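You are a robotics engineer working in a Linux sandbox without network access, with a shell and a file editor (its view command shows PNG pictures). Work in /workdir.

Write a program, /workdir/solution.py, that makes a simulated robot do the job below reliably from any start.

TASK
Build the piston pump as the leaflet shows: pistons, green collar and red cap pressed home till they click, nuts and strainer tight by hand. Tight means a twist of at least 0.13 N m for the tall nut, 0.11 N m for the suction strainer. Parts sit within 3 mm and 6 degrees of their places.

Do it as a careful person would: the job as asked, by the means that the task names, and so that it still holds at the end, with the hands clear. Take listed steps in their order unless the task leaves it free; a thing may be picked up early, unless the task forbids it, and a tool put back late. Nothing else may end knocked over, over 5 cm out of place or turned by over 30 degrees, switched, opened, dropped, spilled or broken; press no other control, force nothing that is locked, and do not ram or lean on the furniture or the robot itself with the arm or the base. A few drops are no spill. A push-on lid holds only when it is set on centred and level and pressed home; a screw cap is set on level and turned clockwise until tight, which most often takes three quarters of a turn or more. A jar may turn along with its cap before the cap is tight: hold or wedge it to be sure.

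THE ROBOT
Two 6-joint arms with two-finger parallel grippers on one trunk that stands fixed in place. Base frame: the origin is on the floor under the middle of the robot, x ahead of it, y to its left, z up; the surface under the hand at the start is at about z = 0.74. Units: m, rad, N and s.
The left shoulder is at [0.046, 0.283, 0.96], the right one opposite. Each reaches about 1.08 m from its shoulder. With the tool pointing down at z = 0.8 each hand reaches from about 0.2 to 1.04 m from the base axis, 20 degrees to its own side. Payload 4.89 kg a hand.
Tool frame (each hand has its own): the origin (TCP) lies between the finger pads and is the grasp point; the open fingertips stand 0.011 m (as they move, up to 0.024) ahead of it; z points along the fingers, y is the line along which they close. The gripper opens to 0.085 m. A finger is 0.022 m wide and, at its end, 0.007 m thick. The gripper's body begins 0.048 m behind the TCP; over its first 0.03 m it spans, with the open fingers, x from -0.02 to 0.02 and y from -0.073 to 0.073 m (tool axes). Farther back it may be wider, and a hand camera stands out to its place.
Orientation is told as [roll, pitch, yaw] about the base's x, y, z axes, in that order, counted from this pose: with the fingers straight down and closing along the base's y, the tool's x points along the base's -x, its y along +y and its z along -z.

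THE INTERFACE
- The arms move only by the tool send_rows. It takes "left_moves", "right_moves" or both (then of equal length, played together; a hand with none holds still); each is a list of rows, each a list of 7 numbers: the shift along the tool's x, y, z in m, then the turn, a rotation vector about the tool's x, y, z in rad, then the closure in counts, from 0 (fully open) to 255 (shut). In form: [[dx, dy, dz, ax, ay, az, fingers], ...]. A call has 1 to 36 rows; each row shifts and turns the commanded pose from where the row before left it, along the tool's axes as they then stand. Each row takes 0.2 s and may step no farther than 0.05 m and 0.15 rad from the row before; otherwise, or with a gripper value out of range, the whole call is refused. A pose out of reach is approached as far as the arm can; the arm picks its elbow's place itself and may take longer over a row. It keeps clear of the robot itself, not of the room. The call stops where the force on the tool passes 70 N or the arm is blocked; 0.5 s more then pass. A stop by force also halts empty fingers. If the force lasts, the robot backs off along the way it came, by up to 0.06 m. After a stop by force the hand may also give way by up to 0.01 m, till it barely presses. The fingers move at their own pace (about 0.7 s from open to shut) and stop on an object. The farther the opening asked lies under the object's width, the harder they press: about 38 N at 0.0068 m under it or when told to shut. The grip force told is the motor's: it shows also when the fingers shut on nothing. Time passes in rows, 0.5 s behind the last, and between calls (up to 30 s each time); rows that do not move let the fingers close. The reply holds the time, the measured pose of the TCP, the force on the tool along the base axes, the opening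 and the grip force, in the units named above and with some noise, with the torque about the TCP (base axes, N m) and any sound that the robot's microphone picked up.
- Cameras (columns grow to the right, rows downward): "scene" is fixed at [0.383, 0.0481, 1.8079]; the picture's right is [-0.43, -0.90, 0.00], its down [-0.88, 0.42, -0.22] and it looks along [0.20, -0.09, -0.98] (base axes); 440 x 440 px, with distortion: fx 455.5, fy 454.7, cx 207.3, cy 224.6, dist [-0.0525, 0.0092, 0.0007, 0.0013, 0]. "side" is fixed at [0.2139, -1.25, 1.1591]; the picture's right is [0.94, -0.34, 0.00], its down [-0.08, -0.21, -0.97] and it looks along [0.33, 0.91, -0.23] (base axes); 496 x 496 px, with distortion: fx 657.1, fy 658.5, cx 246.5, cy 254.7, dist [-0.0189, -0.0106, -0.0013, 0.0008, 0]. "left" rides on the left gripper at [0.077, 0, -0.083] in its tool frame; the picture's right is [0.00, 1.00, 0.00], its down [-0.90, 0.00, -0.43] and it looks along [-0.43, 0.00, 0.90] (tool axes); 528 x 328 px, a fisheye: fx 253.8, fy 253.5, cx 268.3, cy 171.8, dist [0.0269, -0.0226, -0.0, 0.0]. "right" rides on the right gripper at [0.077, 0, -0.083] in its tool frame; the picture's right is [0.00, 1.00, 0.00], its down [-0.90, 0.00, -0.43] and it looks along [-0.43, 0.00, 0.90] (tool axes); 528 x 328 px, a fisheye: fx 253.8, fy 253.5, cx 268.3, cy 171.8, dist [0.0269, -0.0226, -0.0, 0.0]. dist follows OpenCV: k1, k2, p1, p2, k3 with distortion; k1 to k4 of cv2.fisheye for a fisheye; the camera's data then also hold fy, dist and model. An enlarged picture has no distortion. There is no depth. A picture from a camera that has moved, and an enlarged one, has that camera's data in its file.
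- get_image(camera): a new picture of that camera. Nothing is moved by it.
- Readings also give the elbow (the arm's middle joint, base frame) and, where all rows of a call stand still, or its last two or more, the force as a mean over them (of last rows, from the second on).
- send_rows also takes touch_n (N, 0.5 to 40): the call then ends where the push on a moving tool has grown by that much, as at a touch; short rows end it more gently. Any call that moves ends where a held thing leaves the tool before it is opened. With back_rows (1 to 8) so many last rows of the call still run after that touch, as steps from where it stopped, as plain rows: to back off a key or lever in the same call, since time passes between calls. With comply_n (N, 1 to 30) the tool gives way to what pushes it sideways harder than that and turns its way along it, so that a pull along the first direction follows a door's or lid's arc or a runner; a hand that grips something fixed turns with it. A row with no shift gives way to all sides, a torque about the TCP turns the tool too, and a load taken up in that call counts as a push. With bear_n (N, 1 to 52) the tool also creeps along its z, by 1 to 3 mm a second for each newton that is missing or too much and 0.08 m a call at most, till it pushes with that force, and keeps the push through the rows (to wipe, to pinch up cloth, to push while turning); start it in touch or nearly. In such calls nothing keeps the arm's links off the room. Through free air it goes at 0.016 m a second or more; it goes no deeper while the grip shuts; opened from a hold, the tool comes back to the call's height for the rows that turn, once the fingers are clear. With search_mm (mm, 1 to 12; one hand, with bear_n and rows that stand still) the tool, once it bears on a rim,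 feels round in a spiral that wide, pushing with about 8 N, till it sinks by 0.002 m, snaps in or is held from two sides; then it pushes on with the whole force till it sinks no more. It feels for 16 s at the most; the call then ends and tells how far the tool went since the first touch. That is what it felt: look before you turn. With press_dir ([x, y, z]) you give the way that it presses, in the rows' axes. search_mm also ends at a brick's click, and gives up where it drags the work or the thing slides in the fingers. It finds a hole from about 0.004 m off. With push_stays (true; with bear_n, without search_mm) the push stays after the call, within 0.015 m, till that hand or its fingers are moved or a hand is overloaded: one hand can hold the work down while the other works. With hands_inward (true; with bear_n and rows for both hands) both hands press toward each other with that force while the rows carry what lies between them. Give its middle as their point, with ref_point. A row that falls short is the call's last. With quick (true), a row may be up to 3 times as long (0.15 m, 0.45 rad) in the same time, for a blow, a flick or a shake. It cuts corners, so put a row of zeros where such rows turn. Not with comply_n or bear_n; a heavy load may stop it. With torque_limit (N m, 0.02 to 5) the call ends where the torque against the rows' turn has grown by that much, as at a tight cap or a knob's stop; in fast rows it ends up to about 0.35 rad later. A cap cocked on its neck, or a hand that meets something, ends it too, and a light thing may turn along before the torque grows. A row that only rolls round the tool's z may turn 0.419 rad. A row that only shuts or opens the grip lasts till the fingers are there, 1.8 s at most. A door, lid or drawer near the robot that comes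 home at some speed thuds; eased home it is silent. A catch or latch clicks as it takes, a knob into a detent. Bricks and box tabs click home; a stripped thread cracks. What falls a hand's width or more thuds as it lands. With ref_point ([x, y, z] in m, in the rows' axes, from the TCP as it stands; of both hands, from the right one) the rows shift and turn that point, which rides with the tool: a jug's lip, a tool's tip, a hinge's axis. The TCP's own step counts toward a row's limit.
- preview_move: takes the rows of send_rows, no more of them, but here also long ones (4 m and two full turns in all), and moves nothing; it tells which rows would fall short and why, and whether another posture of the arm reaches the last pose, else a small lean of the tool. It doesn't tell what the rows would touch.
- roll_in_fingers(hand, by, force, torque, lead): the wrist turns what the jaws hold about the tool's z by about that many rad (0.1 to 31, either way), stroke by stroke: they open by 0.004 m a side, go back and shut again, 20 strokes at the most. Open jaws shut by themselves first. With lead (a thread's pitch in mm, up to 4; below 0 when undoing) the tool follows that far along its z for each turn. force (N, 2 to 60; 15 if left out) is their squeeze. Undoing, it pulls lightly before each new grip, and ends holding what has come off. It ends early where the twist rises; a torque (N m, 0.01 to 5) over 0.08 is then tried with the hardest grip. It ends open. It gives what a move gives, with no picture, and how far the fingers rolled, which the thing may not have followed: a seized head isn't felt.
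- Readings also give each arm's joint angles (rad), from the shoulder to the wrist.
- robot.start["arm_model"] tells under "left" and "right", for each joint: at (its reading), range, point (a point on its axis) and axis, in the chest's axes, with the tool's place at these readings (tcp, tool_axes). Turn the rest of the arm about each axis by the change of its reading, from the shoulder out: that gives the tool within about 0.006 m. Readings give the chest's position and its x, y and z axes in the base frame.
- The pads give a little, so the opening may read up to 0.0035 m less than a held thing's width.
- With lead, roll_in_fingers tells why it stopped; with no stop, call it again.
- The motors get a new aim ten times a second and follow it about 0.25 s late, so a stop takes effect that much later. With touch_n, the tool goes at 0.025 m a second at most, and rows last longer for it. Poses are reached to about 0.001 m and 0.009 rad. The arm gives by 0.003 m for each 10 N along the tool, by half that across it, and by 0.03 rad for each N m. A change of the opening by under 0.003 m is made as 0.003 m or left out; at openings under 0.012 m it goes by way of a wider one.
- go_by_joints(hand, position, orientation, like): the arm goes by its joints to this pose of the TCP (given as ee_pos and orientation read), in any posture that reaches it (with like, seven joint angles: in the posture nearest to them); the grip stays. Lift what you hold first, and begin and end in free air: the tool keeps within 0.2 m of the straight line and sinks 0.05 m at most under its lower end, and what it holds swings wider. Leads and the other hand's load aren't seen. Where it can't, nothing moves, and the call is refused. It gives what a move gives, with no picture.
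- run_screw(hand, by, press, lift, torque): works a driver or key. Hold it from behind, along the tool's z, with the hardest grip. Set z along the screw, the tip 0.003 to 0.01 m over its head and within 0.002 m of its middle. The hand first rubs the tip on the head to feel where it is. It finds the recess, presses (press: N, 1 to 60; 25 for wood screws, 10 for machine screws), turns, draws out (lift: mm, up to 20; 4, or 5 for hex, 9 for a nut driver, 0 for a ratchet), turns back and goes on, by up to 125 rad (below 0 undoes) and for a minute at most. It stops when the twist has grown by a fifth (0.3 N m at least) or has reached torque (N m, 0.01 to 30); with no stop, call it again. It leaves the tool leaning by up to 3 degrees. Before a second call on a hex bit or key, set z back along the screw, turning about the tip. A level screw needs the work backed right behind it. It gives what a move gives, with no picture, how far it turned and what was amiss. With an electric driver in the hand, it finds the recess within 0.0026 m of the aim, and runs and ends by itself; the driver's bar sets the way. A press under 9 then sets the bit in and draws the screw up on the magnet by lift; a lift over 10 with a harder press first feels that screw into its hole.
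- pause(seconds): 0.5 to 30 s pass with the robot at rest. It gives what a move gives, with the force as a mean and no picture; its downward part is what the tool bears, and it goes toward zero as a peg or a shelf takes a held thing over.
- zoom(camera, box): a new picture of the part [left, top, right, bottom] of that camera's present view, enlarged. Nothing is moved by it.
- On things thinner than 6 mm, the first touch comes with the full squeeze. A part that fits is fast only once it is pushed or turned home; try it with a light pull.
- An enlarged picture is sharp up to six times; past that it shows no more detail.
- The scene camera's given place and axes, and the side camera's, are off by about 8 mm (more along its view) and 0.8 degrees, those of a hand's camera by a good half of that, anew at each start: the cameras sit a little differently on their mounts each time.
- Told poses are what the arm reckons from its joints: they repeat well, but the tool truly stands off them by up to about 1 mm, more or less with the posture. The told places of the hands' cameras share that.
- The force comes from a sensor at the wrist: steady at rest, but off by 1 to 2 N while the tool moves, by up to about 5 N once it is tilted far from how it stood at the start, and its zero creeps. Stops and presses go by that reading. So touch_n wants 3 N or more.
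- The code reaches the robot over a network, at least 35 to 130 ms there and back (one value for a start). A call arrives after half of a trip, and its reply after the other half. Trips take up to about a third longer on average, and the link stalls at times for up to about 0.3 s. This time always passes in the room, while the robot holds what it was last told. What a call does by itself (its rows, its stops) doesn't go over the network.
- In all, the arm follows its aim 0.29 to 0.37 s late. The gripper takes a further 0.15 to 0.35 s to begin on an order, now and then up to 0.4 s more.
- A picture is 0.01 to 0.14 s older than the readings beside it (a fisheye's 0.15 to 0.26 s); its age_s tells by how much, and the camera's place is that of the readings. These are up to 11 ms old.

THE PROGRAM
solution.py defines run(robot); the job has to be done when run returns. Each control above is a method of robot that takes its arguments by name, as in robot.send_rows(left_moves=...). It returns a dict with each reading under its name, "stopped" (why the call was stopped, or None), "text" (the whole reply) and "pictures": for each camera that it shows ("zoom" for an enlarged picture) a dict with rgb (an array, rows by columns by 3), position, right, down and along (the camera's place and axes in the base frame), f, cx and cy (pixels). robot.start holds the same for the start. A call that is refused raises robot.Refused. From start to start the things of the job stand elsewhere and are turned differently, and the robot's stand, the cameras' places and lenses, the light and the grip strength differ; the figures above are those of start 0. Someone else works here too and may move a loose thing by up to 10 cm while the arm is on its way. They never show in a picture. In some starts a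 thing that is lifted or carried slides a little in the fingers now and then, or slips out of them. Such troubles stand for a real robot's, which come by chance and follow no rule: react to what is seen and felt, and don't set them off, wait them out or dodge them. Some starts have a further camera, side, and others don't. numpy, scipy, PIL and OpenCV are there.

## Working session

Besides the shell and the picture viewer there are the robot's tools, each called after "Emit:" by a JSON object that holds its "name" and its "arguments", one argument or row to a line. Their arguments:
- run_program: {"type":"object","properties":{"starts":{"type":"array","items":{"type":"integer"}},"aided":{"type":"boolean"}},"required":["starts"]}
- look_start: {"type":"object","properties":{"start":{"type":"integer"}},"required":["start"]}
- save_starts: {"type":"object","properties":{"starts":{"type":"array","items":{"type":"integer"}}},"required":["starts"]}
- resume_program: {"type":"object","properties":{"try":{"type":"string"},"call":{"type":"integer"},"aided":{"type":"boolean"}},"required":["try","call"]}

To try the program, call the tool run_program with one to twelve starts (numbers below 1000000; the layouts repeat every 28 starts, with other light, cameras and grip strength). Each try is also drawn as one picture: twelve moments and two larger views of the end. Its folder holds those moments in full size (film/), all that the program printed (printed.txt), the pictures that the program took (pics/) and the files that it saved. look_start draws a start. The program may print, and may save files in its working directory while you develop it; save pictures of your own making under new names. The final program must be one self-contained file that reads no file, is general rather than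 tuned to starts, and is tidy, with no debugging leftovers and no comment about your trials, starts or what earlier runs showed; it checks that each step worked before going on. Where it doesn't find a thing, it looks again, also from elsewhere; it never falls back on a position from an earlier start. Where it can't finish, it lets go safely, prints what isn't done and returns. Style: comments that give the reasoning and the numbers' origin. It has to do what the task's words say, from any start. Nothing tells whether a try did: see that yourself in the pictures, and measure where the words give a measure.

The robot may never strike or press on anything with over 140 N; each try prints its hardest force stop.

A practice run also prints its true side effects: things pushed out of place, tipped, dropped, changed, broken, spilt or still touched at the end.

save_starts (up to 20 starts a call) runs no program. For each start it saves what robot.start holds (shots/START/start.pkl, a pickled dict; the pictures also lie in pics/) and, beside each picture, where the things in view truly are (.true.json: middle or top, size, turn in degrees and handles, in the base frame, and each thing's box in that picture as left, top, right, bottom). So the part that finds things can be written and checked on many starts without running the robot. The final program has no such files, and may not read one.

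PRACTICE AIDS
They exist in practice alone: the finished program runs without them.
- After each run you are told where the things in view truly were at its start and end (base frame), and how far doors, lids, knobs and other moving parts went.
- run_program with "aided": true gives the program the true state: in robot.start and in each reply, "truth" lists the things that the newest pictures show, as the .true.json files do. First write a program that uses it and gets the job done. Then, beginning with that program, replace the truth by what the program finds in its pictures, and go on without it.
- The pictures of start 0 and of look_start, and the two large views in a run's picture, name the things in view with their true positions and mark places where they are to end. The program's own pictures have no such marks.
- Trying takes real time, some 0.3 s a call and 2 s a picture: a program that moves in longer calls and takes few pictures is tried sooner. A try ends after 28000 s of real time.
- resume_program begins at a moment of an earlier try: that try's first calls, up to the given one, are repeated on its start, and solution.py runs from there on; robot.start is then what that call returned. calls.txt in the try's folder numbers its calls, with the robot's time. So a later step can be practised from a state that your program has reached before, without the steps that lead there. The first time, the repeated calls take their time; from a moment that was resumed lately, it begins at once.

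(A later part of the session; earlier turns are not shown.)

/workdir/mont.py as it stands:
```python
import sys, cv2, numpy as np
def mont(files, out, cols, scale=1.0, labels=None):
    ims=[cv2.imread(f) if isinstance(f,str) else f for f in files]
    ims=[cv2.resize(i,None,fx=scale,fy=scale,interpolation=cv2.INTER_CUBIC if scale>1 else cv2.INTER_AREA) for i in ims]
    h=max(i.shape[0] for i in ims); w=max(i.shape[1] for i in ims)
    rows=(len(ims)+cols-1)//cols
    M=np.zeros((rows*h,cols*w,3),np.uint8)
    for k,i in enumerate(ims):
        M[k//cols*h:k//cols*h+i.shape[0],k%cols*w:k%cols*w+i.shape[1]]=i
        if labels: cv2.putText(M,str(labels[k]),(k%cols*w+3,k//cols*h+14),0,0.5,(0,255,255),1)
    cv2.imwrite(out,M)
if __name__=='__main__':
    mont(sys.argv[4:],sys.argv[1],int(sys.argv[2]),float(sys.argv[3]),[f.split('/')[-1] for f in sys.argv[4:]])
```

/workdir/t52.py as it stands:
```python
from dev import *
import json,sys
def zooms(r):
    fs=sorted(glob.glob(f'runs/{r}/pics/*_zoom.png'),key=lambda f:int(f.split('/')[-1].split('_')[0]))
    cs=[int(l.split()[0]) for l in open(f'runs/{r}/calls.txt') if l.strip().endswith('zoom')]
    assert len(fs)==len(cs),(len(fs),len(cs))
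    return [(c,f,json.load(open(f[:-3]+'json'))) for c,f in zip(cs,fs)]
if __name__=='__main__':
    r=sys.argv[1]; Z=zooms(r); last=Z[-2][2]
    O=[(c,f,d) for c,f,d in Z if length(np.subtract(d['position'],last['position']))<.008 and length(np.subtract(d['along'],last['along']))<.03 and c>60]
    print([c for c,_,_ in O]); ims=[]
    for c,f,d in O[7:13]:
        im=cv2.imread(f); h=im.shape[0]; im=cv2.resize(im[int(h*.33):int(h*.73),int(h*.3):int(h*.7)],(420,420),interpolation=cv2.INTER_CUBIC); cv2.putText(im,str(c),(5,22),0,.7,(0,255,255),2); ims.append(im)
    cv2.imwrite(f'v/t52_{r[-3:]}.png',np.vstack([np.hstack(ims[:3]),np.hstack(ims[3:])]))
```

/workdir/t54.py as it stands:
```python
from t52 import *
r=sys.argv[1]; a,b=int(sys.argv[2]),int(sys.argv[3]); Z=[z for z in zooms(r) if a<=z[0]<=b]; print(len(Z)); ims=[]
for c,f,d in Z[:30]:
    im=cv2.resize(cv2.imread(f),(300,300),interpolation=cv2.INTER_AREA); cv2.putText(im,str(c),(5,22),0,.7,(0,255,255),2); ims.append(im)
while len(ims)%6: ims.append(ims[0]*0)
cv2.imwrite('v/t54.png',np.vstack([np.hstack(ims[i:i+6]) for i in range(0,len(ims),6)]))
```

View /workdir/v/end.png

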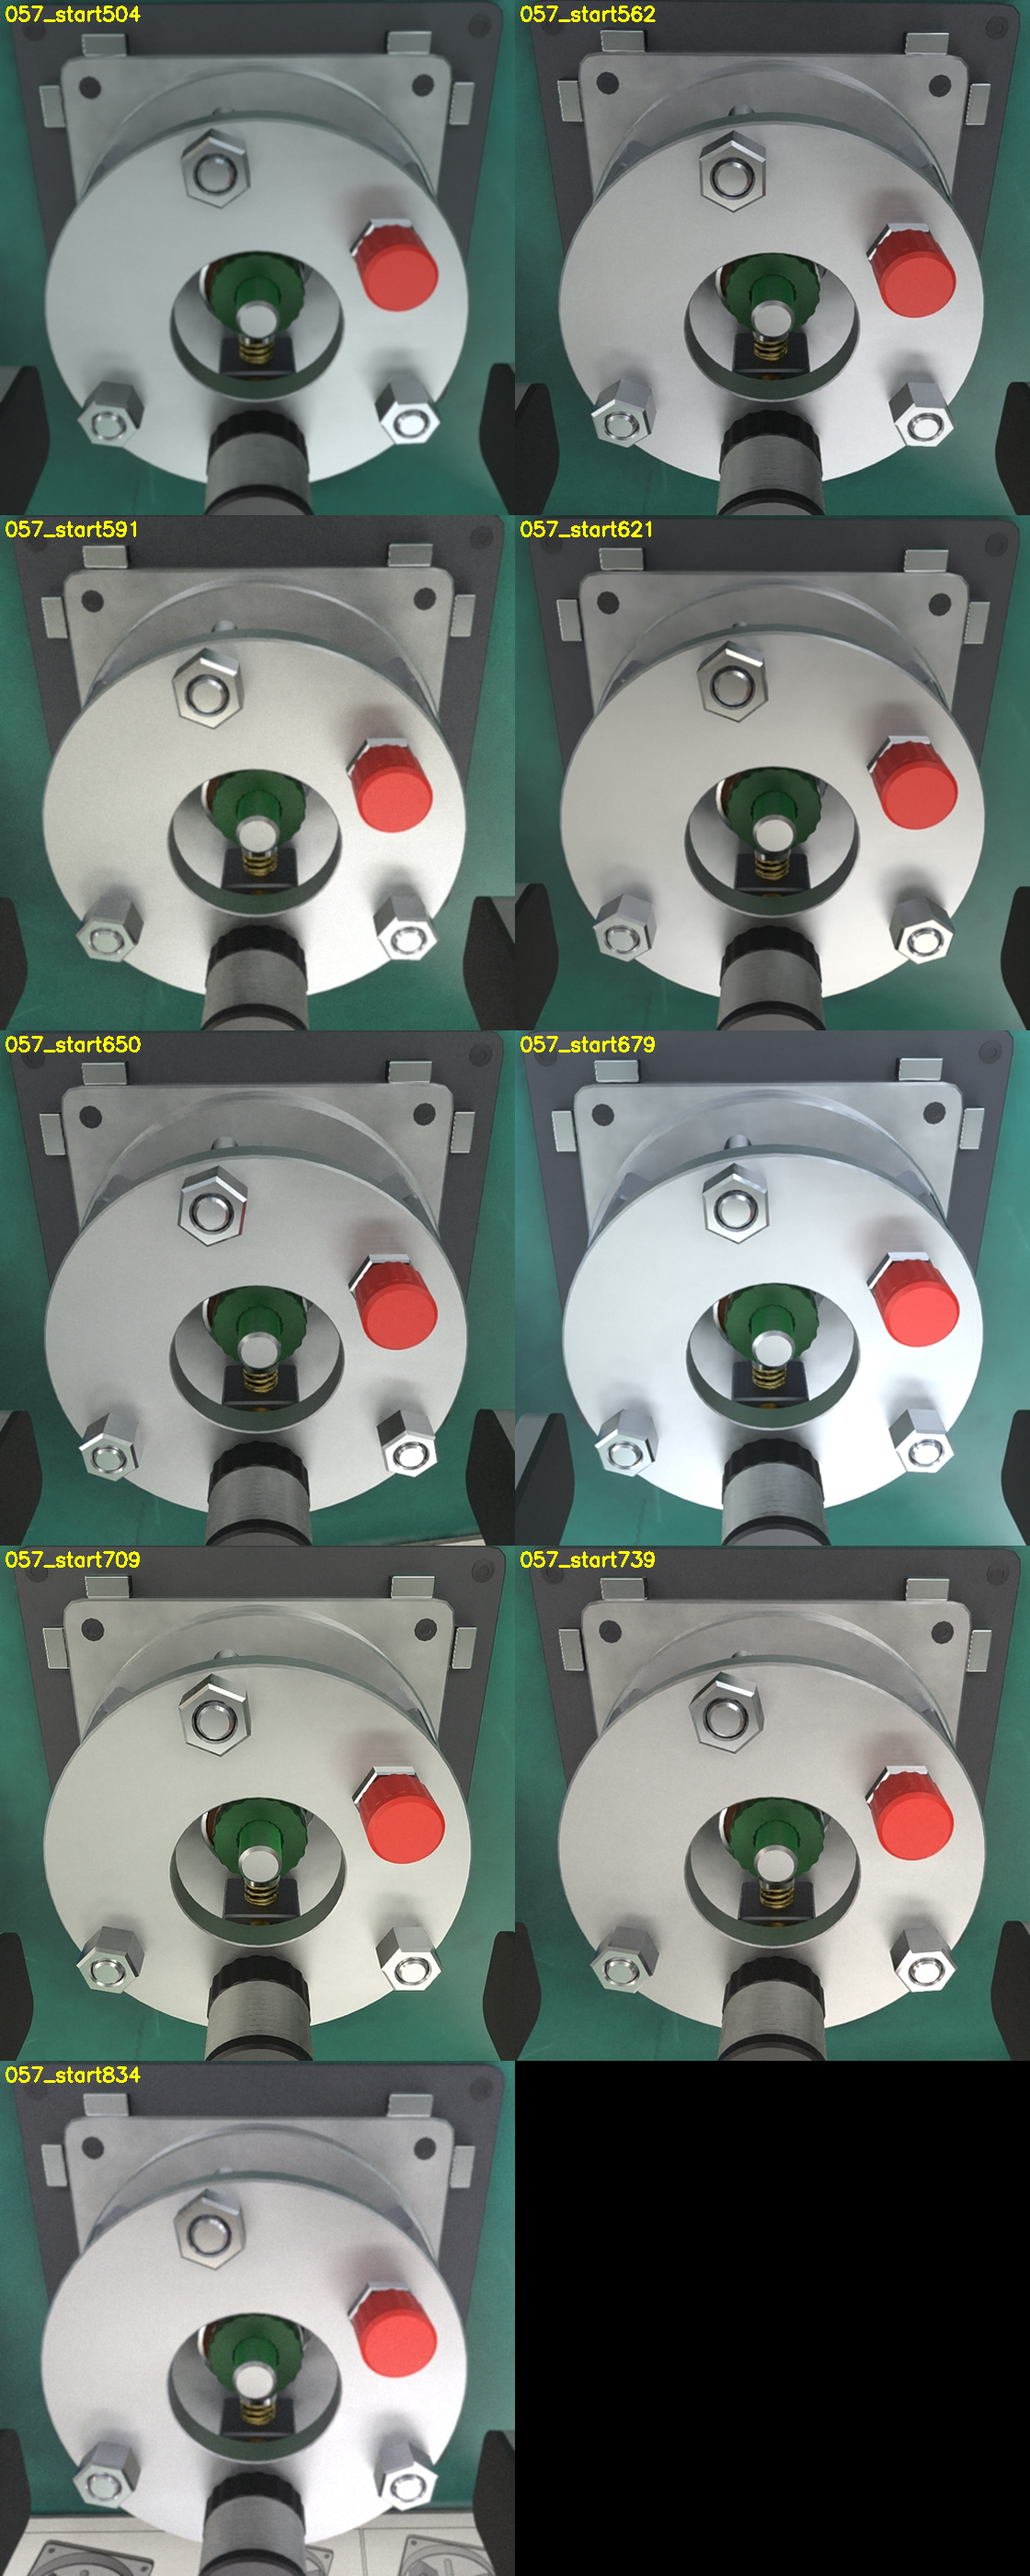

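```bash
cd /workdir && cat build.py dev.py; ls src; cat x_drop2.py x_p.py; nproc
```

```text
#!/usr/bin/env python3
"""build.py final | build.py STOP [run_dir checkpoint] [+extra.py]"""
import sys,glob,pickle,base64,zlib
src=''.join(open(f).read() for f in sorted(glob.glob('/workdir/src/[a-z]_*.py')))
args=[a for a in sys.argv[1:] if not a.startswith('+')]; extra=''.join(open(a[1:]).read() for a in sys.argv[1:] if a.startswith('+'))
if args[0]!='final':
    state=None
    if len(args)>1:
        raw=open(f'/workdir/runs/{args[1]}/state{int(args[2]):02d}.pkl','rb').read()
        state=base64.b64encode(zlib.compress(raw)).decode()
        print('resume',args[1],'call',pickle.loads(raw)['n'])
    stub=pickle.load(open('/workdir/shots/0/start.pkl','rb')); stub['pictures']={k:{**v,'rgb':v['rgb']*0} for k,v in stub['pictures'].items() if k in('left','right')}
    src+=f'\nSTUB={base64.b64encode(zlib.compress(pickle.dumps(stub))).decode() if state else None!r}\n'
    src+=f'\nSTOP={int(args[0])}\nSTATE={state!r}\n'+open('/workdir/wrap.py').read()+extra
compile(src,'solution.py','exec'); open('/workdir/solution.py','w').write(src)
import glob,pickle,time,cv2,numpy as np
from mont import mont
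np.set_printoptions(suppress=True,linewidth=170,precision=2)
exec(''.join(open(f).read() for f in sorted(glob.glob('/workdir/src/[a-z]_*.py'))))
def over(view,shape,frame,others=(),scale=1,im=None,col=(0,0,255)):
    if im is None: im=cv2.resize(view.rgb.astype(np.uint8)[...,::-1],None,fx=scale,fy=scale,interpolation=cv2.INTER_CUBIC)
    P,_=shape.seen(frame,view,others)
    for u in (view.project(apply(frame,P))+.5)*scale-.5: cv2.circle(im,(int(u[0]*16),int(u[1]*16)),14,col,-1,cv2.LINE_AA,4)
    return im
def hpose(r,h):
    o=r[h+'_orientation']; return pose(np.array(r[h+'_ee_pos'])*1e3,o[2],o[1],o[0])
def mkview(i,*a): return View(i[3],hpose(i[2],i[1]),i[2][i[1]+'_grip_width']*1e3,*a)
def six(f): return np.r_[origin(f),Rotation.from_matrix(f[:3,:3]).as_euler('xyz')[::-1]/DEG]
NAMED={k.name:k for k in KINDS}
def load(run,n):
    d=pickle.load(open(f'/workdir/runs/{run}/fits/{n:04d}.pkl','rb')); v=View(d['pic'],d['hand'],d['opening'],d['mount'],d['white'],d['housing']); v.d=d; v.n=n
    try: name,v.fit=pickle.load(open(f'/workdir/runs/{run}/fits/{n:04d}.fit','rb')); v.kind=NAMED[name]
    except FileNotFoundError: v.kind=v.fit=None
    return v
def views(run):
    return [load(run,int(f[-8:-4])) for f in sorted(glob.glob(f'/workdir/runs/{run}/fits/*.pkl'))]
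import io
def job_at(run,k):
    class R:
        Refused=Exception
        start=pickle.load(open('/workdir/shots/0/start.pkl','rb'))
    j=Job(R()); steps=leaflet()
    class U(pickle.Unpickler):
        def persistent_load(s,p):
            if p[0]=='kind': return NAMED[p[1]]
            if p[0]=='step': return steps[p[1]]
            if p[0]=='view': v=View(*p[1:7]); v.n=p[7]; return v
            if p[0]=='hand': return j.hands[p[1]]
            o=object.__new__(globals()[p[0]]); o.__dict__.update(p[1]); return o
    st=U(io.BytesIO(pickle.load(open(f'/workdir/runs/{run}/state{k:02d}.pkl','rb'))['blob'])).load()
    j.fitted=steps[:st['fitted']]; j.__dict__.update(st['rest'])
    for h,d in zip(j.hands,st['hands']): h.__dict__.update(d)
    if isinstance(j.slots,list): j.slots={int(round(s[1,3])) for s in j.slots}
    return j,steps
a_geometry.py
b_parts.py
c_vision.py
d_finding.py
e_hand.py
f_plan.py
g_cell.py
h_fetch.py
i_job.py

def _drop(j,hand,rng):
    g=hand.load; H=origin(j.housing); at=polar(rng.uniform(15,70) if g.kind not in (NUT,CAP,STRAINER) else rng.uniform(40,75),rng.uniform(0,7))
    hang=max(32,length(origin(g.frame))); z=(99 if len(j.fitted)<14 else 103)+hang+12
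    j.travel(hand,shifted(hand.aim,H+at+UP*z-origin(hand.aim))); hand.load=None; hand.open_to(g.width+10); hand.send([hand.row()]*3)
    hand.open_to(0); hand.load=g; hand.clear=None
    log('#### DROPPED',g.kind.name,np.round(origin(hand.pose)-H)); raise Trouble('test drop')
def _build(j):
    j.calibrate(); j.take_stock(); rng=np.random.default_rng(SEED); S=leaflet(); fetch=Job.fetch; left=[0]
    def f(j,step):
        hand=fetch(j,step)
        if left[0]: left[0]-=1; _drop(j,hand,rng)
        return hand
    Job.fetch=f
    for i,n,fit in ORDER:
        step=S[i]; left[0]=n; t0=time.time()
        def action():
            if time.time()-t0>600: raise Hopeless('time')
            if fit: return j.fit(step)
            j.fetch(step); j.clear_hand()
        try:
            j.persist(action,lambda:j.recover(step)); print('#### OK',step.kind.name,round(time.time()-t0),'s')
            if fit: j.fitted.append(step)
            j.persist(j.review,j.clear_hand)
        except (Trouble,Hopeless) as t:
            print('#### FAILED',step.kind.name,t); j.clear_hand()
            pass
            j.review()
        except Exception: log(traceback.format_exc()); print('#### CRASH',step.kind.name); j.clear_hand()
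Job.build=_build
_sn=snatches
def snatches(t,s,k): log("   snatches",t.kind.name,k); return _sn(t,s,k)

SEED=3; CAP_S=2200
class _O:
    def __iter__(s):
        if _JOB[0].housing[0,3]<580: return iter([(0,1,1),(1,0,1),(2,1,1),(3,0,1),(4,1,1),(5,0,1),(6,1,1),(7,1,1),(8,1,1)])
        return iter([(1,0,1),(2,0,1),(3,0,1),(10,0,1),(11,0,1),(12,0,1),(13,1,1),(14,2,0),(18,1,0),(17,1,0)])
ORDER=_O()
2
```

```bash
cd /workdir && cat src/f_plan.py src/e_hand.py
```

```text
# ------------------------------------------------------------------------------------- the plan

class Grip:
    """A hold on a part: across this width, the hand at this pose in the part's axes. The less sure it is, the
    more fault counts against it, like so many mm less room."""

    def __init__(self, kind, width, frame, fault=0.):
        self.kind, self.width, self.frame, self.fault = kind, width, frame, fault

    def rise(self):
        """How far the hand has to draw back for the fingertips to clear the part by 6 mm."""
        return apply(inverse(self.frame), self.kind.shape.points)[:, 2].max() + tip_depth(self.width) + 6

    def attitude(self):
        """The part's pose over the origin when the hand leans so as to set it down squarely, as near to its
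        first rest as may be."""
        kind, held = self.kind, inverse(self.frame)
        x, _, z = held[:3, 2 if abs(held[1, 2]) < 0.7 else 0]
        leans = np.arange(-4, 5) * 90 * DEG - np.arctan2(x, z)
        frames = [pose(pitch=lean) @ held for lean in sorted(leans, key=abs) if -36 * DEG < lean < 78 * DEG]
        frame = min(frames, key=lambda frame: round(kind.quarter_turns(frame)))
        high = kind.height / 2 if abs(frame[2, 2]) > 0.7 else kind.radius
        return shifted(frame, UP * high - apply(frame, kind.middle))


def grips(kind, width, tips):
    """Holds across this width, with the fingertips at each of these poses on the part."""
    return [Grip(kind, width, frame @ pose(UP * tip_depth(width))) for frame in tips]


def all_round(low, count=24):
    return [pose(UP * low, k * 2 * np.pi / count) for k in range(count)]


# The holds in which a part can go to its place: as low on it as the fingers have room there.
GRIPS = [
    *grips(MAIN_BEARING, 42, all_round(5)),
    # Across its width the fingers keep 6 mm outward of its middle, to pass the stud at 192 degrees.
    *grips(ELEMENT, 30, [pose((6, 0, 12), turn) for turn in (0, np.pi)]),
    *grips(ELEMENT, 31.8, [pose((0, 0, 12), turn) for turn in (90 * DEG, -90 * DEG)]),
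    # By head and spring, the pads 3 mm short of the spring's end. The hand leans back to pass the studs,
    # and may lean aside to pass a tall neighbour.
    *grips(PISTON, 14, [pose(pitch=-90 * DEG) @ pose(roll=roll) @ pose((-2, 0, -5), 0, -14 * DEG) for roll in span(12 * DEG, 12 * DEG)]),
    *grips(CAMSHAFT, 14, all_round(46)),
    *grips(CAM_BEARING, 38, all_round(8)),
    *grips(COLLAR, 33, all_round(2.8)),
    *grips(TUBE, 15, all_round(11)),
    # The ring is too wide for the hand: one finger goes into its hole, midway between two stud holes.
    *grips(RING, 41.3, [pose(polar(45.3, angle, 2.5), angle + side * 90 * DEG)
                        for angle in (np.array([[0], [126], [246]]) + span(20, 20)).ravel() * DEG for side in (-1, 1)]),
    *grips(NUT, 17, all_round(4, 6)),
    *grips(CAP, 20, all_round(4)),
    *grips(STRAINER, 33.4, all_round(21)),
]
# Where a part is taken if it cannot go straight to its place: its width there, and how far from its foot.
WAISTS = {MAIN_BEARING: (42, 6), ELEMENT: (30, 13), PISTON: (14, 7), CAMSHAFT: (14, 52), CAM_BEARING: (38, 7), COLLAR: (33, 4),
          TUBE: (15, 15), NUT: (17.5, 6), CAP: (20, 8), STRAINER: (33.4, 20)}
LEANS = np.array([0, -28, 25]) * DEG             # from leaning back so far, the hand can lean over by a quarter turn


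def tip_corners(width, depth):
    """Where the fingertips pass as they close on something so wide, so deep under the origin."""
    return [(x, side * (width / 2 + y), -depth) for x in (-11, 0, 11) for y in (1, 12) for side in (-1, 1)]


def ready_grips(thing):
    return [grip for grip in GRIPS if grip.kind is thing.kind and not thing.askew]


def any_grips(thing, solid):
    """All the ways to hold a part as it lies, if only to put it down elsewhere: round its waist or by its ends,
    the hand upright or leaning, with the pads' middle or their edges. solid tells which points are taken."""
    kind, holds = thing.kind, []
    if kind is RING:
        return [grip for grip in GRIPS if grip.kind is RING]
    width, along = WAISTS[kind]
    pinches = [(width, frame) for frame in all_round(along, {ELEMENT: 4, NUT: 12}.get(kind, 24))]
    pinches += [(kind.height, pose(kind.middle, roll=roll * DEG)) for roll in (90, -90) if kind is not CAMSHAFT]
    depths = np.arange(6, 1.9, -0.5)             # of the fingertips, past the middle of the hold
    for width, pinch in pinches:
        x, y, z = (thing.frame @ pinch)[:3, 1]
        level = pose(apply(thing.frame, origin(pinch)), np.arctan2(-x, y), roll=np.arctan2(z, np.hypot(x, y)))
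        corners = np.array([tip_corners(width, depth + 1.5) for depth in depths])
        for lean, aside in product(LEANS, (0, -7, 7)) if abs(z) < 0.6 else ():
            tips = level @ pose(pitch=lean) @ pose((aside, 0, 0))
            for depth in depths[~solid(apply(tips, corners)).any(axis=1)][:1]:
                frame = inverse(thing.frame) @ tips @ pose(UP * (tip_depth(width) - depth))
                holds.append(Grip(kind, width, frame, 1 + abs(aside) / 3 + 2 * abs(lean) + 4 * abs(z) + max(3 - depth, 0) / 2))
    return ready_grips(thing) + holds


def snatches(thing, solid, short):
    """Holds of any sort on a part in a tight spot: wherever the pads would meet it at two places that face each
    other within the cone of their friction. If the tips stay so far short of those, they catch what stands up
    of it, or at least stir it. Chance has a say in their order, so that a second attempt differs from the first."""
    kind, holds, dice = thing.kind, [], np.random.default_rng()
    across = span(kind.radius + 1, 1.2)
    body = np.array(list(product(across, across, np.arange(0.4, kind.height, 1.2))))
    body = body[kind.shape.contains(body)]
    body = apply(thing.frame, body[ConvexHull(body).vertices])
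    for yaw, lean, roll in product(span(np.pi, 7.5 * DEG)[1:], span(28 * DEG, 14 * DEG), span(12 * DEG, 12 * DEG)):
        frame = pose(thing.middle, yaw, roll=roll) @ pose(pitch=lean)
        points = apply(inverse(frame), body)
        near, far = points[:, 1].min(), points[:, 1].max()
        sides = points[points[:, 1] < near + 0.7][:, ::2], points[points[:, 1] > far - 0.7][:, ::2]
        # In x and z, both sides reach from the higher of their lows to the lower of their highs.
        low, high = np.max([side.min(axis=0) for side in sides], axis=0), np.min([side.max(axis=0) for side in sides], axis=0)
        width, skew = far - near + 1, length(np.maximum(low - high, 0)) / (far - near)
        height = high[1] - np.clip(high[1] - low[1], 2.5, 5) + short
        for aside in span(7, 3.5) if skew < 0.5 and width < 70 and height < points[:, 2].max() - 3 else ():
            tips = frame @ pose((aside, (near + far) / 2, height))
            if low[0] - 9 < aside < high[0] + 9 and not solid(apply(tips, tip_corners(width, 0))).any():
                fault = 6 * skew + abs(aside) / 5 + 2 * abs(lean) + 4 * abs(roll) + dice.uniform(0, 1 + short / 2)
                holds.append(Grip(kind, width, inverse(thing.frame) @ tips @ pose(UP * tip_depth(width)), fault))
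    return holds


class Step:
    """A part and its place on the housing, and how it gets there.
    entry: it first meets its guide so far before that place.
    yaw: the hand's there, for a part that may sit turned any way.
    drop: it is let go so far before its place, where the fingers have no room to go on.
    force: the fingertips then push it home with this, opened by straddle and bearing top over its foot.
    click: whether that makes a sound.
    torque: it is screwed on instead, to this twist at least; run is the turn that takes it to its seat."""

    def __init__(self, kind, place, entry, yaw=None, drop=0., force=10., straddle=0., top=None, click=False, torque=0., run=0.):
        self.kind, self.place, self.entry, self.yaw, self.drop = kind, place, entry, yaw, drop
        self.force, self.straddle, self.top, self.click = force, straddle, top or kind.height, click
        self.torque, self.run = torque, run
        self.way = place[:3, 2] * (1 if kind is PISTON else -1)


def leaflet():
    elements = [pose(yaw=angle) @ pose((DOWEL_CIRCLE - DOWELS_AT, 0, DECK)) for angle in ELEMENT_ANGLES]
    shaft = pose((0, 0, SEAT + 12 - 22), -90 * DEG)               # its flange rests on the main bearing
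    ring = pose((0, 0, DECK + 26 + 14))                           # it rests on the tubes' shoulders
    return [Step(MAIN_BEARING, pose((0, 0, SEAT)), DECK - SEAT, 0, drop=3.7, straddle=22),
            *[Step(ELEMENT, element, 16) for element in elements],
            *[Step(PISTON, element @ pose(BORE - [12, 0, 0], pitch=90 * DEG), 14, force=25, click=True) for element in elements],
            Step(CAMSHAFT, shaft, 22),
            Step(CAM_BEARING, shaft @ pose((THROW, 0, 24)), 14, 0, drop=8.5, straddle=27),
            Step(COLLAR, shaft @ pose((0, 0, 38)), 26, 0, drop=2, force=30, straddle=20, click=True),
            *[Step(TUBE, element @ pose(PORT - 8 * UP), 8, 0, force=20) for element in elements],
            Step(RING, ring, STUD_TOP - ring[2, 3], force=30, straddle=62, top=12),
            *[Step(NUT, ring @ pose(polar(STUD_CIRCLE, angle, 12)), 13, torque=0.13, run=39) for angle in STUD_ANGLES],
            Step(CAP, ring @ pose((*OUTLET[:2], 18.5)), 10.6, 0, force=25, click=True),
            Step(STRAINER, ring @ pose((*NIPPLE[:2], 12)), 9, torque=0.11, run=20)]

# ------------------------------------------------------------------------------------ the hands
# A hand's axes: origin at the TCP, z up the fingers, y along their closing, the camera behind (at -x).

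class Trouble(Exception):
    """A step did not work; it may on another attempt."""


class Hopeless(Exception):
    """Another attempt would only repeat this one."""


class Hand:
    FLIP = np.array([-1, 1, -1])                 # from the hand's axes to the tool's
    CAMERA = (-77, 0, 83)
    # The arm, from robot.start["arm_model"]: upper arm and forearm together, then the wrist's offsets.
    ARM, ASIDE, OUTWARD, WRIST = 817., 134., 100., 242.
    WOUND = 160 * DEG                            # the last joint has 175 degrees each way

    def __init__(self, robot, side):
        self.robot, self.side, self.sign = robot, side, 1 if side == "left" else -1
        self.offset, self.sounds = np.zeros(3), ""
        # The told places of TCP and camera disagree by a fixed shift of about 1 mm. Everything is found
        # with the camera, so the TCP's readings are brought into line with it.
        picture = self.read(robot.start)["pictures"][side]
        self.offset = origin(camera_of(picture)) - apply(self.pose, self.CAMERA)
        self.read(robot.start)
        self.aim, self.closure = self.pose, 0    # what the robot was last told; its rows count from there
        self.arrivals = 0                        # how many free moves have confirmed that aim
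        self.clear = None                        # where the last free move ended, if it did: a place to back out to
        self.balked = []                         # the goals of the free moves that did not get there
        self.load = None                         # the Grip, while it holds a part
        chest = np.array(robot.start["chest position"])
        self.base = (chest + robot.start["arm_model"][side]["point"][0]) * 1000
        self.lens = inverse(self.pose) @ camera_of(picture)
        self.fisheye = picture["f"], np.array([picture["cx"], picture["cy"]]), np.array(picture["rgb"].shape[1::-1])
        # The calibration: the camera's true place, the colour of grey, the housing as this arm reckons.
        self.mount_error, self.white, self.housing = np.eye(4), np.ones(3), None

    def read(self, reply):
        roll, pitch, yaw = reply[self.side + "_orientation"]
        self.pose = pose(np.array(reply[self.side + "_ee_pos"]) * 1000 + self.offset, yaw, pitch, roll)
        self.opening = reply[self.side + "_grip_width"] * 1000
        self.force = length(reply[self.side + "_wrist_force"])
        self.torque = reply[self.side + "_wrist_torque"][2]       # against a clockwise turn
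        self.sounds += reply.get("heard") or ""
        return reply

    # ---- what the arm can do

    def posture(self, frame):
        """The reach that the arm has to spare at this pose, and the angle of its last joint."""
        wrist = apply(frame, UP * self.WRIST) - self.base
        aside = np.arcsin(min(self.ASIDE / length(wrist[:2]), 1))
        ahead = polar(1, np.arctan2(wrist[1], wrist[0]) + self.sign * aside)
        outward = np.cross(np.cross(UP, ahead), frame[:3, 2])
        end = wrist - self.OUTWARD * outward / length(outward)
        return self.ARM - np.hypot(end @ ahead, end[2]), np.arctan2(-outward @ frame[:3, 1], outward @ frame[:3, 0])

    def spare_reach(self, frame):
        return self.posture(frame)[0]

    def twist(self, frame):
        return self.posture(frame)[1]

    def cramped(self, frame):
        """Whether the wrist would meet the arm's own shoulder, which it does within 155 mm, or the other arm."""
        wrist = apply(frame, UP * self.WRIST)
        near = min(self.ARM - self.spare_reach(frame), length((wrist - self.base)[:2]) - 20)
        return near < 165 or (wrist[0] < 330 and self.sign * wrist[1] < -170)

    def has_balked(self, frame):
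        """Whether the arm has failed to get to a pose much like this one."""
        return any(length(origin(frame) - origin(goal)) < 40 and np.abs(frame - goal)[:3, :3].max() < 0.3 for goal in self.balked)

    def within_reach(self, frame, spare=15):
        """The pose, drawn towards the arm's base or away from the trunk as far as need be."""
        inward = (self.base - origin(frame)) * [1, 1, 0]
        for _ in range(200):
            if self.spare_reach(frame) < spare:
                frame = shifted(frame, inward * 5 / length(inward))
            elif self.cramped(frame):
                frame = shifted(frame, (5, 0, 0))
            else:
                break
        return frame

    # ---- rows

    def row(self, move=np.eye(4)):
        turn = Rotation.from_matrix(move[:3, :3]).as_rotvec()
        return [*map(float, np.r_[self.FLIP * origin(move) / 1000, self.FLIP * turn]), self.closure]

    def path(self, first, last, step, eased=False):
        """The poses from the first to the last, a row apart, turning the way round that the wrist allows."""
        start, end = (np.r_[origin(frame), Rotation.from_matrix(frame[:3, :3]).as_euler("xyz")[::-1]]
                      for frame in (first, last))
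        change = end - start
        change[3] += 2 * np.pi * round((self.twist(last) - self.twist(first) - change[3]) / (2 * np.pi))
        count = max(length(change[:3]) / step, np.abs(change[3:]).sum() / 0.145, 0.5)
        shares = np.linspace(0, 1, int(np.ceil(count * (1.5 if eased else 1))) + 1)
        if eased:                                # starts and ends gently, at 1.5 times the mean speed midway
            shares = shares ** 2 * (3 - 2 * shares)
        return [pose(now[:3], *now[3:]) for now in start + shares[:, None] * change]

    def detour(self, first, last):
        """Poses to go by if the direct way would leave the arm's reach, as a leaning hand's may while it turns."""
        frames = self.path(first, last, 45)[1:-1]
        return [self.within_reach(frame) for frame in frames] if any(self.spare_reach(frame) < 0 for frame in frames) else []

    def rows_to(self, goal, step, eased=False):
        frames, self.aim = self.path(self.aim, goal, step, eased), goal
        return [self.row(inverse(a) @ b) for a, b in zip(frames, frames[1:])]

    def spin_rows(self, angle, pace=0.41):
        """Rows that only roll round the fingers, by at most pace each."""
        count = int(np.ceil(abs(angle) / pace))
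        self.aim = self.aim @ pose(yaw=angle)
        return [self.row(pose(yaw=angle / max(count, 1)))] * count

    def finger_rows(self, opening):
        closure = int(np.clip(round((85 - opening) / 0.3333), 0, 255))       # 255 counts span the 85 mm
        changed, self.closure = closure != self.closure, closure
        return [self.row()] * changed

    def send(self, rows, **options):
        """Plays the rows; returns why they were stopped, or None."""
        for first in range(0, len(rows), 36):
            reply = self.read(self.robot.send_rows(**{self.side + "_moves": rows[first:first + 36]}, **options))
            if reply["stopped"]:
                self.aim, self.arrivals = self.pose, 0
            # The pads give by up to 3.5 mm; a nut may be caught across its corners.
            if self.load and ("left the tool" in (reply["stopped"] or "") or not -4.5 < self.opening - self.load.width < 3.2):
                self.aim, self.arrivals = self.pose, 0
                raise Trouble(f"the {self.load.kind.name} is not in the fingers as it should be")
            if reply["stopped"]:
                return reply["stopped"]
        return None

    # ---- moves

    def move(self, *goals):
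        """Through free air."""
        self.clear = None
        stopped = self.send([row for goal in goals for row in self.rows_to(goal, 45, eased=True)])
        if "left the tool" in (stopped or ""):   # said also of empty fingers that had touched a part from both sides
            return self.move(*goals)
        miss = inverse(self.aim) @ self.pose
        if stopped or length(origin(miss)) > 10:
            self.aim, self.arrivals = self.pose, 0
            self.balked.append(goals[-1])
            raise Trouble(f"the {self.side} arm did not get where it was sent: {stopped or 'out of reach'}")
        # After a contact the robot's aim is not known exactly. The arm arrives within 1 mm of it, by
        # chance on either side, so the mean of the arrivals since then tells it.
        self.arrivals = min(self.arrivals + 1, 5)
        self.aim = self.aim @ nudge(np.r_[origin(miss), Rotation.from_matrix(miss[:3, :3]).as_rotvec()] / self.arrivals)
        self.clear = goals[-1]

    def settle(self, goal):
        """Moves there, and asks once more if it stays off by more than the joints' steps or a touch explain."""
        for _ in range(3):
            self.move(goal)
            if length(origin(self.pose) - origin(goal)) < 0.9 or self.force > 7:
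                return
            self.arrivals = min(self.arrivals, 1)

    def feel(self, goal, touch=5., step=1.5):
        """Goes slowly till the goal or a touch; returns how far it stayed short."""
        way = origin(goal) - origin(self.aim)
        self.send(self.rows_to(goal, step), touch_n=touch)
        return float((origin(goal) - origin(self.pose)) @ way / max(length(way), 1e-6))

    def grope(self, way):
        """Feels round in a spiral for the hole beside which the held part has come down."""
        along = self.FLIP * (self.aim[:3, :3].T @ way)
        self.send([self.row()] * 8, bear_n=9, search_mm=3.5, press_dir=[float(v) for v in along])
        self.aim, self.arrivals = self.pose, 0

    def turn(self, angle, pace, **options):
        """Turns clockwise round the fingers; returns how far it got."""
        before = self.twist(self.pose)
        self.send(self.spin_rows(-angle, pace), **options)
        return before - self.twist(self.pose)

    def unscrew(self):
        """Ends holding what has come off."""
        self.read(self.robot.roll_in_fingers(hand=self.side, by=-31, lead=-1.5, force=30))
        self.aim, self.arrivals, self.closure = self.pose, 0, 255

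    def open_to(self, opening):
        self.send(self.finger_rows(opening))

    def let_go(self):
        """Opens just enough to free the load, and draws the fingers back along themselves."""
        grip, self.load = self.load, None
        self.open_to(grip.width + 7)
        self.move(self.aim @ pose(UP * grip.rise()))

    # ---- the camera

    def view(self, box):
        self.read(self.robot.pause(seconds=0.5))                  # a picture is up to 0.26 s old
        picture = self.robot.zoom(camera=self.side, box=[int(round(v)) for v in box])["pictures"]["zoom"]
        return View(picture, self.pose, self.opening, self.mount_error, self.white, self.housing)

    def look(self, point, size):
        """An enlarged picture that spans size mm about the point."""
        f, centre, pixels = self.fisheye
        x, y, z = apply(inverse(self.pose @ self.lens @ self.mount_error), point)
        middle = centre + f * np.arctan2(np.hypot(x, y), z) * np.array([x, y]) / max(np.hypot(x, y), 1e-6)
        half = np.clip(f * np.arctan(size / 2 / length([x, y, z])), 44, 150)       # 44: six times enlarged
        middle = np.clip(middle, half, pixels - half)
        return self.view([*(middle - half), *(middle + half)])

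    def facing(self, point, distance, yaw, slant=25.5 * DEG):
        """The pose in which the camera looks at the point, so much off the vertical."""
        frame = pose(yaw=yaw, pitch=25.5 * DEG - slant)
        return self.within_reach(shifted(frame, point - apply(frame @ self.lens, UP * distance)))
```

```bash
cd /workdir && cat wrap.py; ls runs/057_start533; python3 t54.py 057_start533 310 400
```

```text
# ======================================================================= development wrapper
import io,os,pickle,time,traceback,base64,zlib
np.set_printoptions(suppress=True,linewidth=170,precision=2)
_LOG=open('log.txt','w'); _N=[0]; _T0=time.time()
def log(*a):
    _LOG.write(' '.join(str(x) for x in a)+'\n'); _LOG.flush()
_print=print; CAP_S=6000
def print(*a):
    log('PRINT',*a); _print(*a)
def six(f): 
    return np.r_[origin(f),Rotation.from_matrix(f[:3,:3]).as_euler('xyz')[::-1]/DEG]
NAMED={k.name:k for k in KINDS}
class _Proxy:
    def __init__(s,r): s.r=r; s.start=pickle.loads(zlib.decompress(base64.b64decode(STUB))) if STUB else r.start; s.Refused=r.Refused; s.job=None
    def __getattr__(s,name):
        def call(**k):
            _N[0]+=1
            if time.time()-_T0>CAP_S: print('TIME CAP'); raise _Stop()
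            r=getattr(s.r,name)(**k)
            side=k.get('hand') or ('left' if 'left_moves' in k else 'right' if 'right_moves' in k else None)
            a={q:(len(v) if q.endswith('moves') else np.round(v,2) if q in('press_dir','ref_point') else v) for q,v in k.items()}
            if name=='send_rows': a['c']=k[side+'_moves'][-1][6]
            line=f'{_N[0]} {name.replace("send_rows","")} '+' '.join(f'{q.replace("_moves","")}={v}' for q,v in a.items())
            if side and side+'_ee_pos' in r:
                h=[h for h in s.job.hands if h.side==side][0]; o=r[side+'_orientation']
                p=pose(np.array(r[side+'_ee_pos'])*1e3+h.offset,o[2],o[1],o[0]); H=h.housing if h.housing is not None else np.eye(4)
                line+=f" | t{r['time_s']:.0f} at{np.round(six(inverse(H)@p),1)} err{np.round(origin(p)-origin(h.aim),1)} F{np.round(r[side+'_wrist_force'],1)} Tq{np.round(r[side+'_wrist_torque'],2)} w{r[side+'_grip_width']*1e3:.1f} f{r[side+'_finger_force']}"
            txt=[l for l in r.get('text','').split('\n') if l.strip() and not l.startswith(('time_s','left_','right_','chest')) and 'joints allow' not in l]
            if name not in('zoom',): line+=' || '+' / '.join(txt)
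            extra=[q for q in r if q not in s.start and q!='truth' and 'joints allow' not in q and 'mean force' not in q]
            if extra: line+=f' EXTRA {[(q,r[q]) for q in extra]}'
            log(line); return r
        return call
os.makedirs('fits',exist_ok=True)
_view=Hand.view; _VIEWS=[]
def _v(s,box):
    v=_view(s,box); v.n=_N[0]; v.side=s.side; v.im=None
    pic=dict(rgb=v.rgb.astype(np.uint8),f=v.f,cx=v.centre[0],cy=v.centre[1],position=origin(v.told)/1e3,right=v.told[:3,0],down=v.told[:3,1],along=v.told[:3,2])
    pickle.dump(dict(pic=pic,hand=s.pose,opening=s.opening,mount=s.mount_error,white=s.white,housing=s.housing,side=s.side,fitted=len(_JOB[0].fitted)),open(f'fits/{v.n:04d}.pkl','wb'))
    cv2.imwrite(f'fits/{v.n:04d}.jpg',pic['rgb'][...,::-1])
    return v
Hand.view=_v
def _draw(view,t,others=()):
    im=view.rgb.astype(np.uint8)[...,::-1].copy(); P,_=t.kind.look(t.frame).shape.seen(t.frame,view,others)
    for u in view.project(apply(t.frame,P)): cv2.circle(im,(int(u[0]*16),int(u[1]*16)),14,(0,0,255),-1,cv2.LINE_AA,4)
    cv2.imwrite(f'fits/{view.n:04d}.jpg',im); pickle.dump((t.kind.name,t.frame),open(f'fits/{view.n:04d}.fit','wb'))
_loc=locate
def locate(view,kind,near,level,reach,fallen=True,others=()):
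    t=_loc(view,kind,near,level,reach,fallen,others)
    if view.pixel_size(near)<.45:
        log(f'   fit@{view.n} {kind.name}',*((f'q {t.quality:.2f}','in housing',np.round(six(inverse(view.housing)@t.frame),1),'tilt',round(tilt_of(t.frame)/DEG)) if t else ('NONE',)))
        if t: _draw(view,t)
    return t
_stray=stray
def stray(views,kind,low,high,others):
    t0=time.time(); t=_stray(views,kind,low,high,others)
    pickle.dump(([v.n for v in views],kind.name,low,high,[(k.name,w) if k else (None,w) for s,w in others for k in [next((k for k in KINDS if k.shape is s),None)]]),open(f'fits/{views[0].n:04d}.stray','wb'))
    log(f'   STRAY@{[v.n for v in views]} {kind.name} {time.time()-t0:.0f}s',*((f'q {t.quality:.2f}','middle',np.round(t.middle-origin(views[0].housing),1),'tilt',round(tilt_of(t.frame)/DEG)) if t else ('NONE',)))
    if t:
        for v in views: _draw(v,t,others)
    return t
_arr=arrivals
def arrivals(view,before,kind,known):
    r=_arr(view,before,kind,known); log(f'   arrivals@{view.n} vs {before.n}',[np.round(p) for p in r]); return r
_STEPS=leaflet(); leaflet=lambda:_STEPS
class _P(pickle.Pickler):
    def persistent_id(s,o):
        if isinstance(o,Kind): return ('kind',o.name)
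        if isinstance(o,Step): return ('step',_STEPS.index(o))
        if isinstance(o,Hand): return ('hand',_JOB[0].hands.index(o))
        if isinstance(o,View): return ('view',dict(rgb=o.rgb.astype(np.uint8),f=o.f,cx=o.centre[0],cy=o.centre[1],position=origin(o.told)/1e3,right=o.told[:3,0],down=o.told[:3,1],along=o.told[:3,2]),o.hand_pose,85.,inverse(o.told)@o.camera,o.white,o.housing,o.n)
        if isinstance(o,(Thing,Grip,Thread)): return (type(o).__name__,o.__dict__)
class _U(pickle.Unpickler):
    def persistent_load(s,p):
        if p[0]=='kind': return NAMED[p[1]]
        if p[0]=='step': return _STEPS[p[1]]
        if p[0]=='view': v=View(*p[1:7]); v.n=p[7]; return v
        if p[0]=='hand': return _JOB[0].hands[p[1]]
        o=object.__new__(globals()[p[0]]); o.__dict__.update(p[1]); return o
def _save(j):
    st=dict(hands=[{k:v for k,v in h.__dict__.items() if k!='robot'} for h in j.hands],fitted=len(j.fitted),
            rest={k:v for k,v in j.__dict__.items() if k not in('hands','fitted','mishaps')})
    b=io.BytesIO(); _P(b).dump(st)
    pickle.dump(dict(n=_N[0],blob=b.getvalue()),open(f'state{len(j.fitted):02d}.pkl','wb')); log(f'==== checkpoint {len(j.fitted)} call {_N[0]} real {time.time()-_T0:.0f}s')
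class _Stop(BaseException): pass
class _Fitted(list):
    def append(s,x):
        list.append(s,x); _save(_JOB[0])
        if len(s)>=STOP: raise _Stop()
_JOB=[None]; _init=Job.__init__; _cal=Job.calibrate; _stock=Job.take_stock
def _i(j,robot):
    _init(j,robot); robot.job=j; _JOB[0]=j; j.fitted=_Fitted()
    if STATE:
        st=pickle.loads(zlib.decompress(base64.b64decode(STATE))); _N[0]=st["n"]; st=_U(io.BytesIO(st['blob'])).load(); log('==== checkpoint',st['fitted'],'resumed')
        j.fitted=_Fitted(leaflet()[:st['fitted']]); j.__dict__.update(st['rest'])
        if isinstance(j.slots,list): j.slots={int(round(s[1,3])) for s in j.slots}
        for h,d in zip(j.hands,st["hands"]): h.__dict__.update(d)
def _c(j):
    if not STATE:
        _cal(j)
        for h in j.hands: log('cal',h.side,six(h.mount_error),six(h.housing),h.white)
def _s(j):
    if not STATE:
        _stock(j); log('stock',[(t.kind.name,round(t.quality,2),np.round(t.middle-origin(j.housing)),round(tilt_of(t.frame)/DEG)) for t in j.loose],'leaflet',None if j.leaflet is None else six(inverse(j.housing)@j.leaflet)); _save(j)
        if STOP==0: raise _Stop()
Job.__init__=_i; Job.calibrate=_c; Job.take_stock=_s
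_run=run
def run(robot):
    try: _run(_Proxy(robot))
    except _Stop: pass
    except Exception: log(traceback.format_exc()); _print(traceback.format_exc()[-500:])
    _print('fitted',len(_JOB[0].fitted),'calls',_N[0],'real',round(time.time()-_T0))
_over=Bench.oversee
def _o(j,hand):
    h0=hand.housing; v=_over(j,hand); log('   housing moved',six(inverse(h0)@hand.housing)[[0,1,3]] if hand.housing is not h0 else 'NOT FOUND'); return v
Bench.oversee=_o

def _trace(cls,name,show=lambda r,*a:r):
    f=getattr(cls,name)
    def g(j,*a,**k):
        r=f(j,*a,**k); log(f'   <{name}>',show(r,*a)); return r
    setattr(cls,name,g)
_trace(Job,'tamp',lambda r,h,s,*a:(s.kind.name,round(r,1),h.sounds)); _trace(Job,'insert',lambda r,h,s:(s.kind.name,round(r,1)))
_trace(Job,'tighten',lambda r,s:(round(r,2),round(_JOB[0].screwed[s].turned,2))); _trace(Job,'start_thread'); _trace(Job,'on_its_guide')
_trace(Job,'measure',lambda r,h:six(inverse(h.load.frame))); _trace(Job,'grasp',lambda r,h,t,g:(t.kind.name,six(inverse(h.load.frame))))
_trace(Job,'plan',lambda r,t,s:(t.kind.name,r[0] and r[0].side,r[1] and six(t.frame@r[1].frame)[3:],None if r[2] is None else six(inverse(_JOB[0].housing)@r[2])))
_trace(Job,'survey',lambda r,sp,k,*a:(np.round(sp),[(t.kind.name,round(t.quality,2),np.round(t.middle-origin(_JOB[0].housing)),round(tilt_of(t.frame)/DEG)) for t in _JOB[0].loose if t.kind in k] if len(k)<5 else ''))

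_slid=slid
def slid(view,kind,held):
    r=_slid(view,kind,held); H=view.hand_pose
    k=scan(view,kind.shape,[H@held],grid(1.2,.6)@H[:3,:3].T,.7)
    log(f'   held@{view.n} {kind.name} kept {k[0][0] if k else -1:.2f}','' if r is None else f'SLID {six(r)} from {six(held)} score {agreement(view,kind.shape,H@r)[0]:.2f}')
    im=view.rgb.astype(np.uint8)[...,::-1].copy()
    for f,c in ((H@held,(0,0,255)),)+(((H@r,(0,255,0)),) if r is not None else ()):
        for u in view.project(apply(f,kind.shape.seen(f,view)[0])): cv2.circle(im,(int(u[0]*16),int(u[1]*16)),14,c,-1,cv2.LINE_AA,4)
    cv2.imwrite(f'fits/{view.n:04d}.jpg',im)
    return r
import warnings; warnings.filterwarnings('ignore',message='Gimbal')

_fl=find_leaflet
def find_leaflet(view,near):
    r=_fl(view,near); im=view.rgb.astype(np.uint8)[...,::-1].copy()
    if r is not None:
        log('   leaflet score',scan(view,CARD,[r],grid(5,5),5)[0][0])
        for u in view.project(apply(r,CARD.points)): cv2.circle(im,(int(u[0]),int(u[1])),1,(0,0,255),-1)
    cv2.imwrite('leaflet.jpg',im); return r

_persist=Job.persist
def _p(j,action,mend):
    def w(f):
        def g():
            try: return f()
            except (ValueError,cv2.error): log('PRINT EXC',traceback.format_exc()); raise
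        return g
    return _persist(j,w(action),w(mend))
Job.persist=_p
calls.txt
film
film.png
pics
printed.txt
solution.py
21
```

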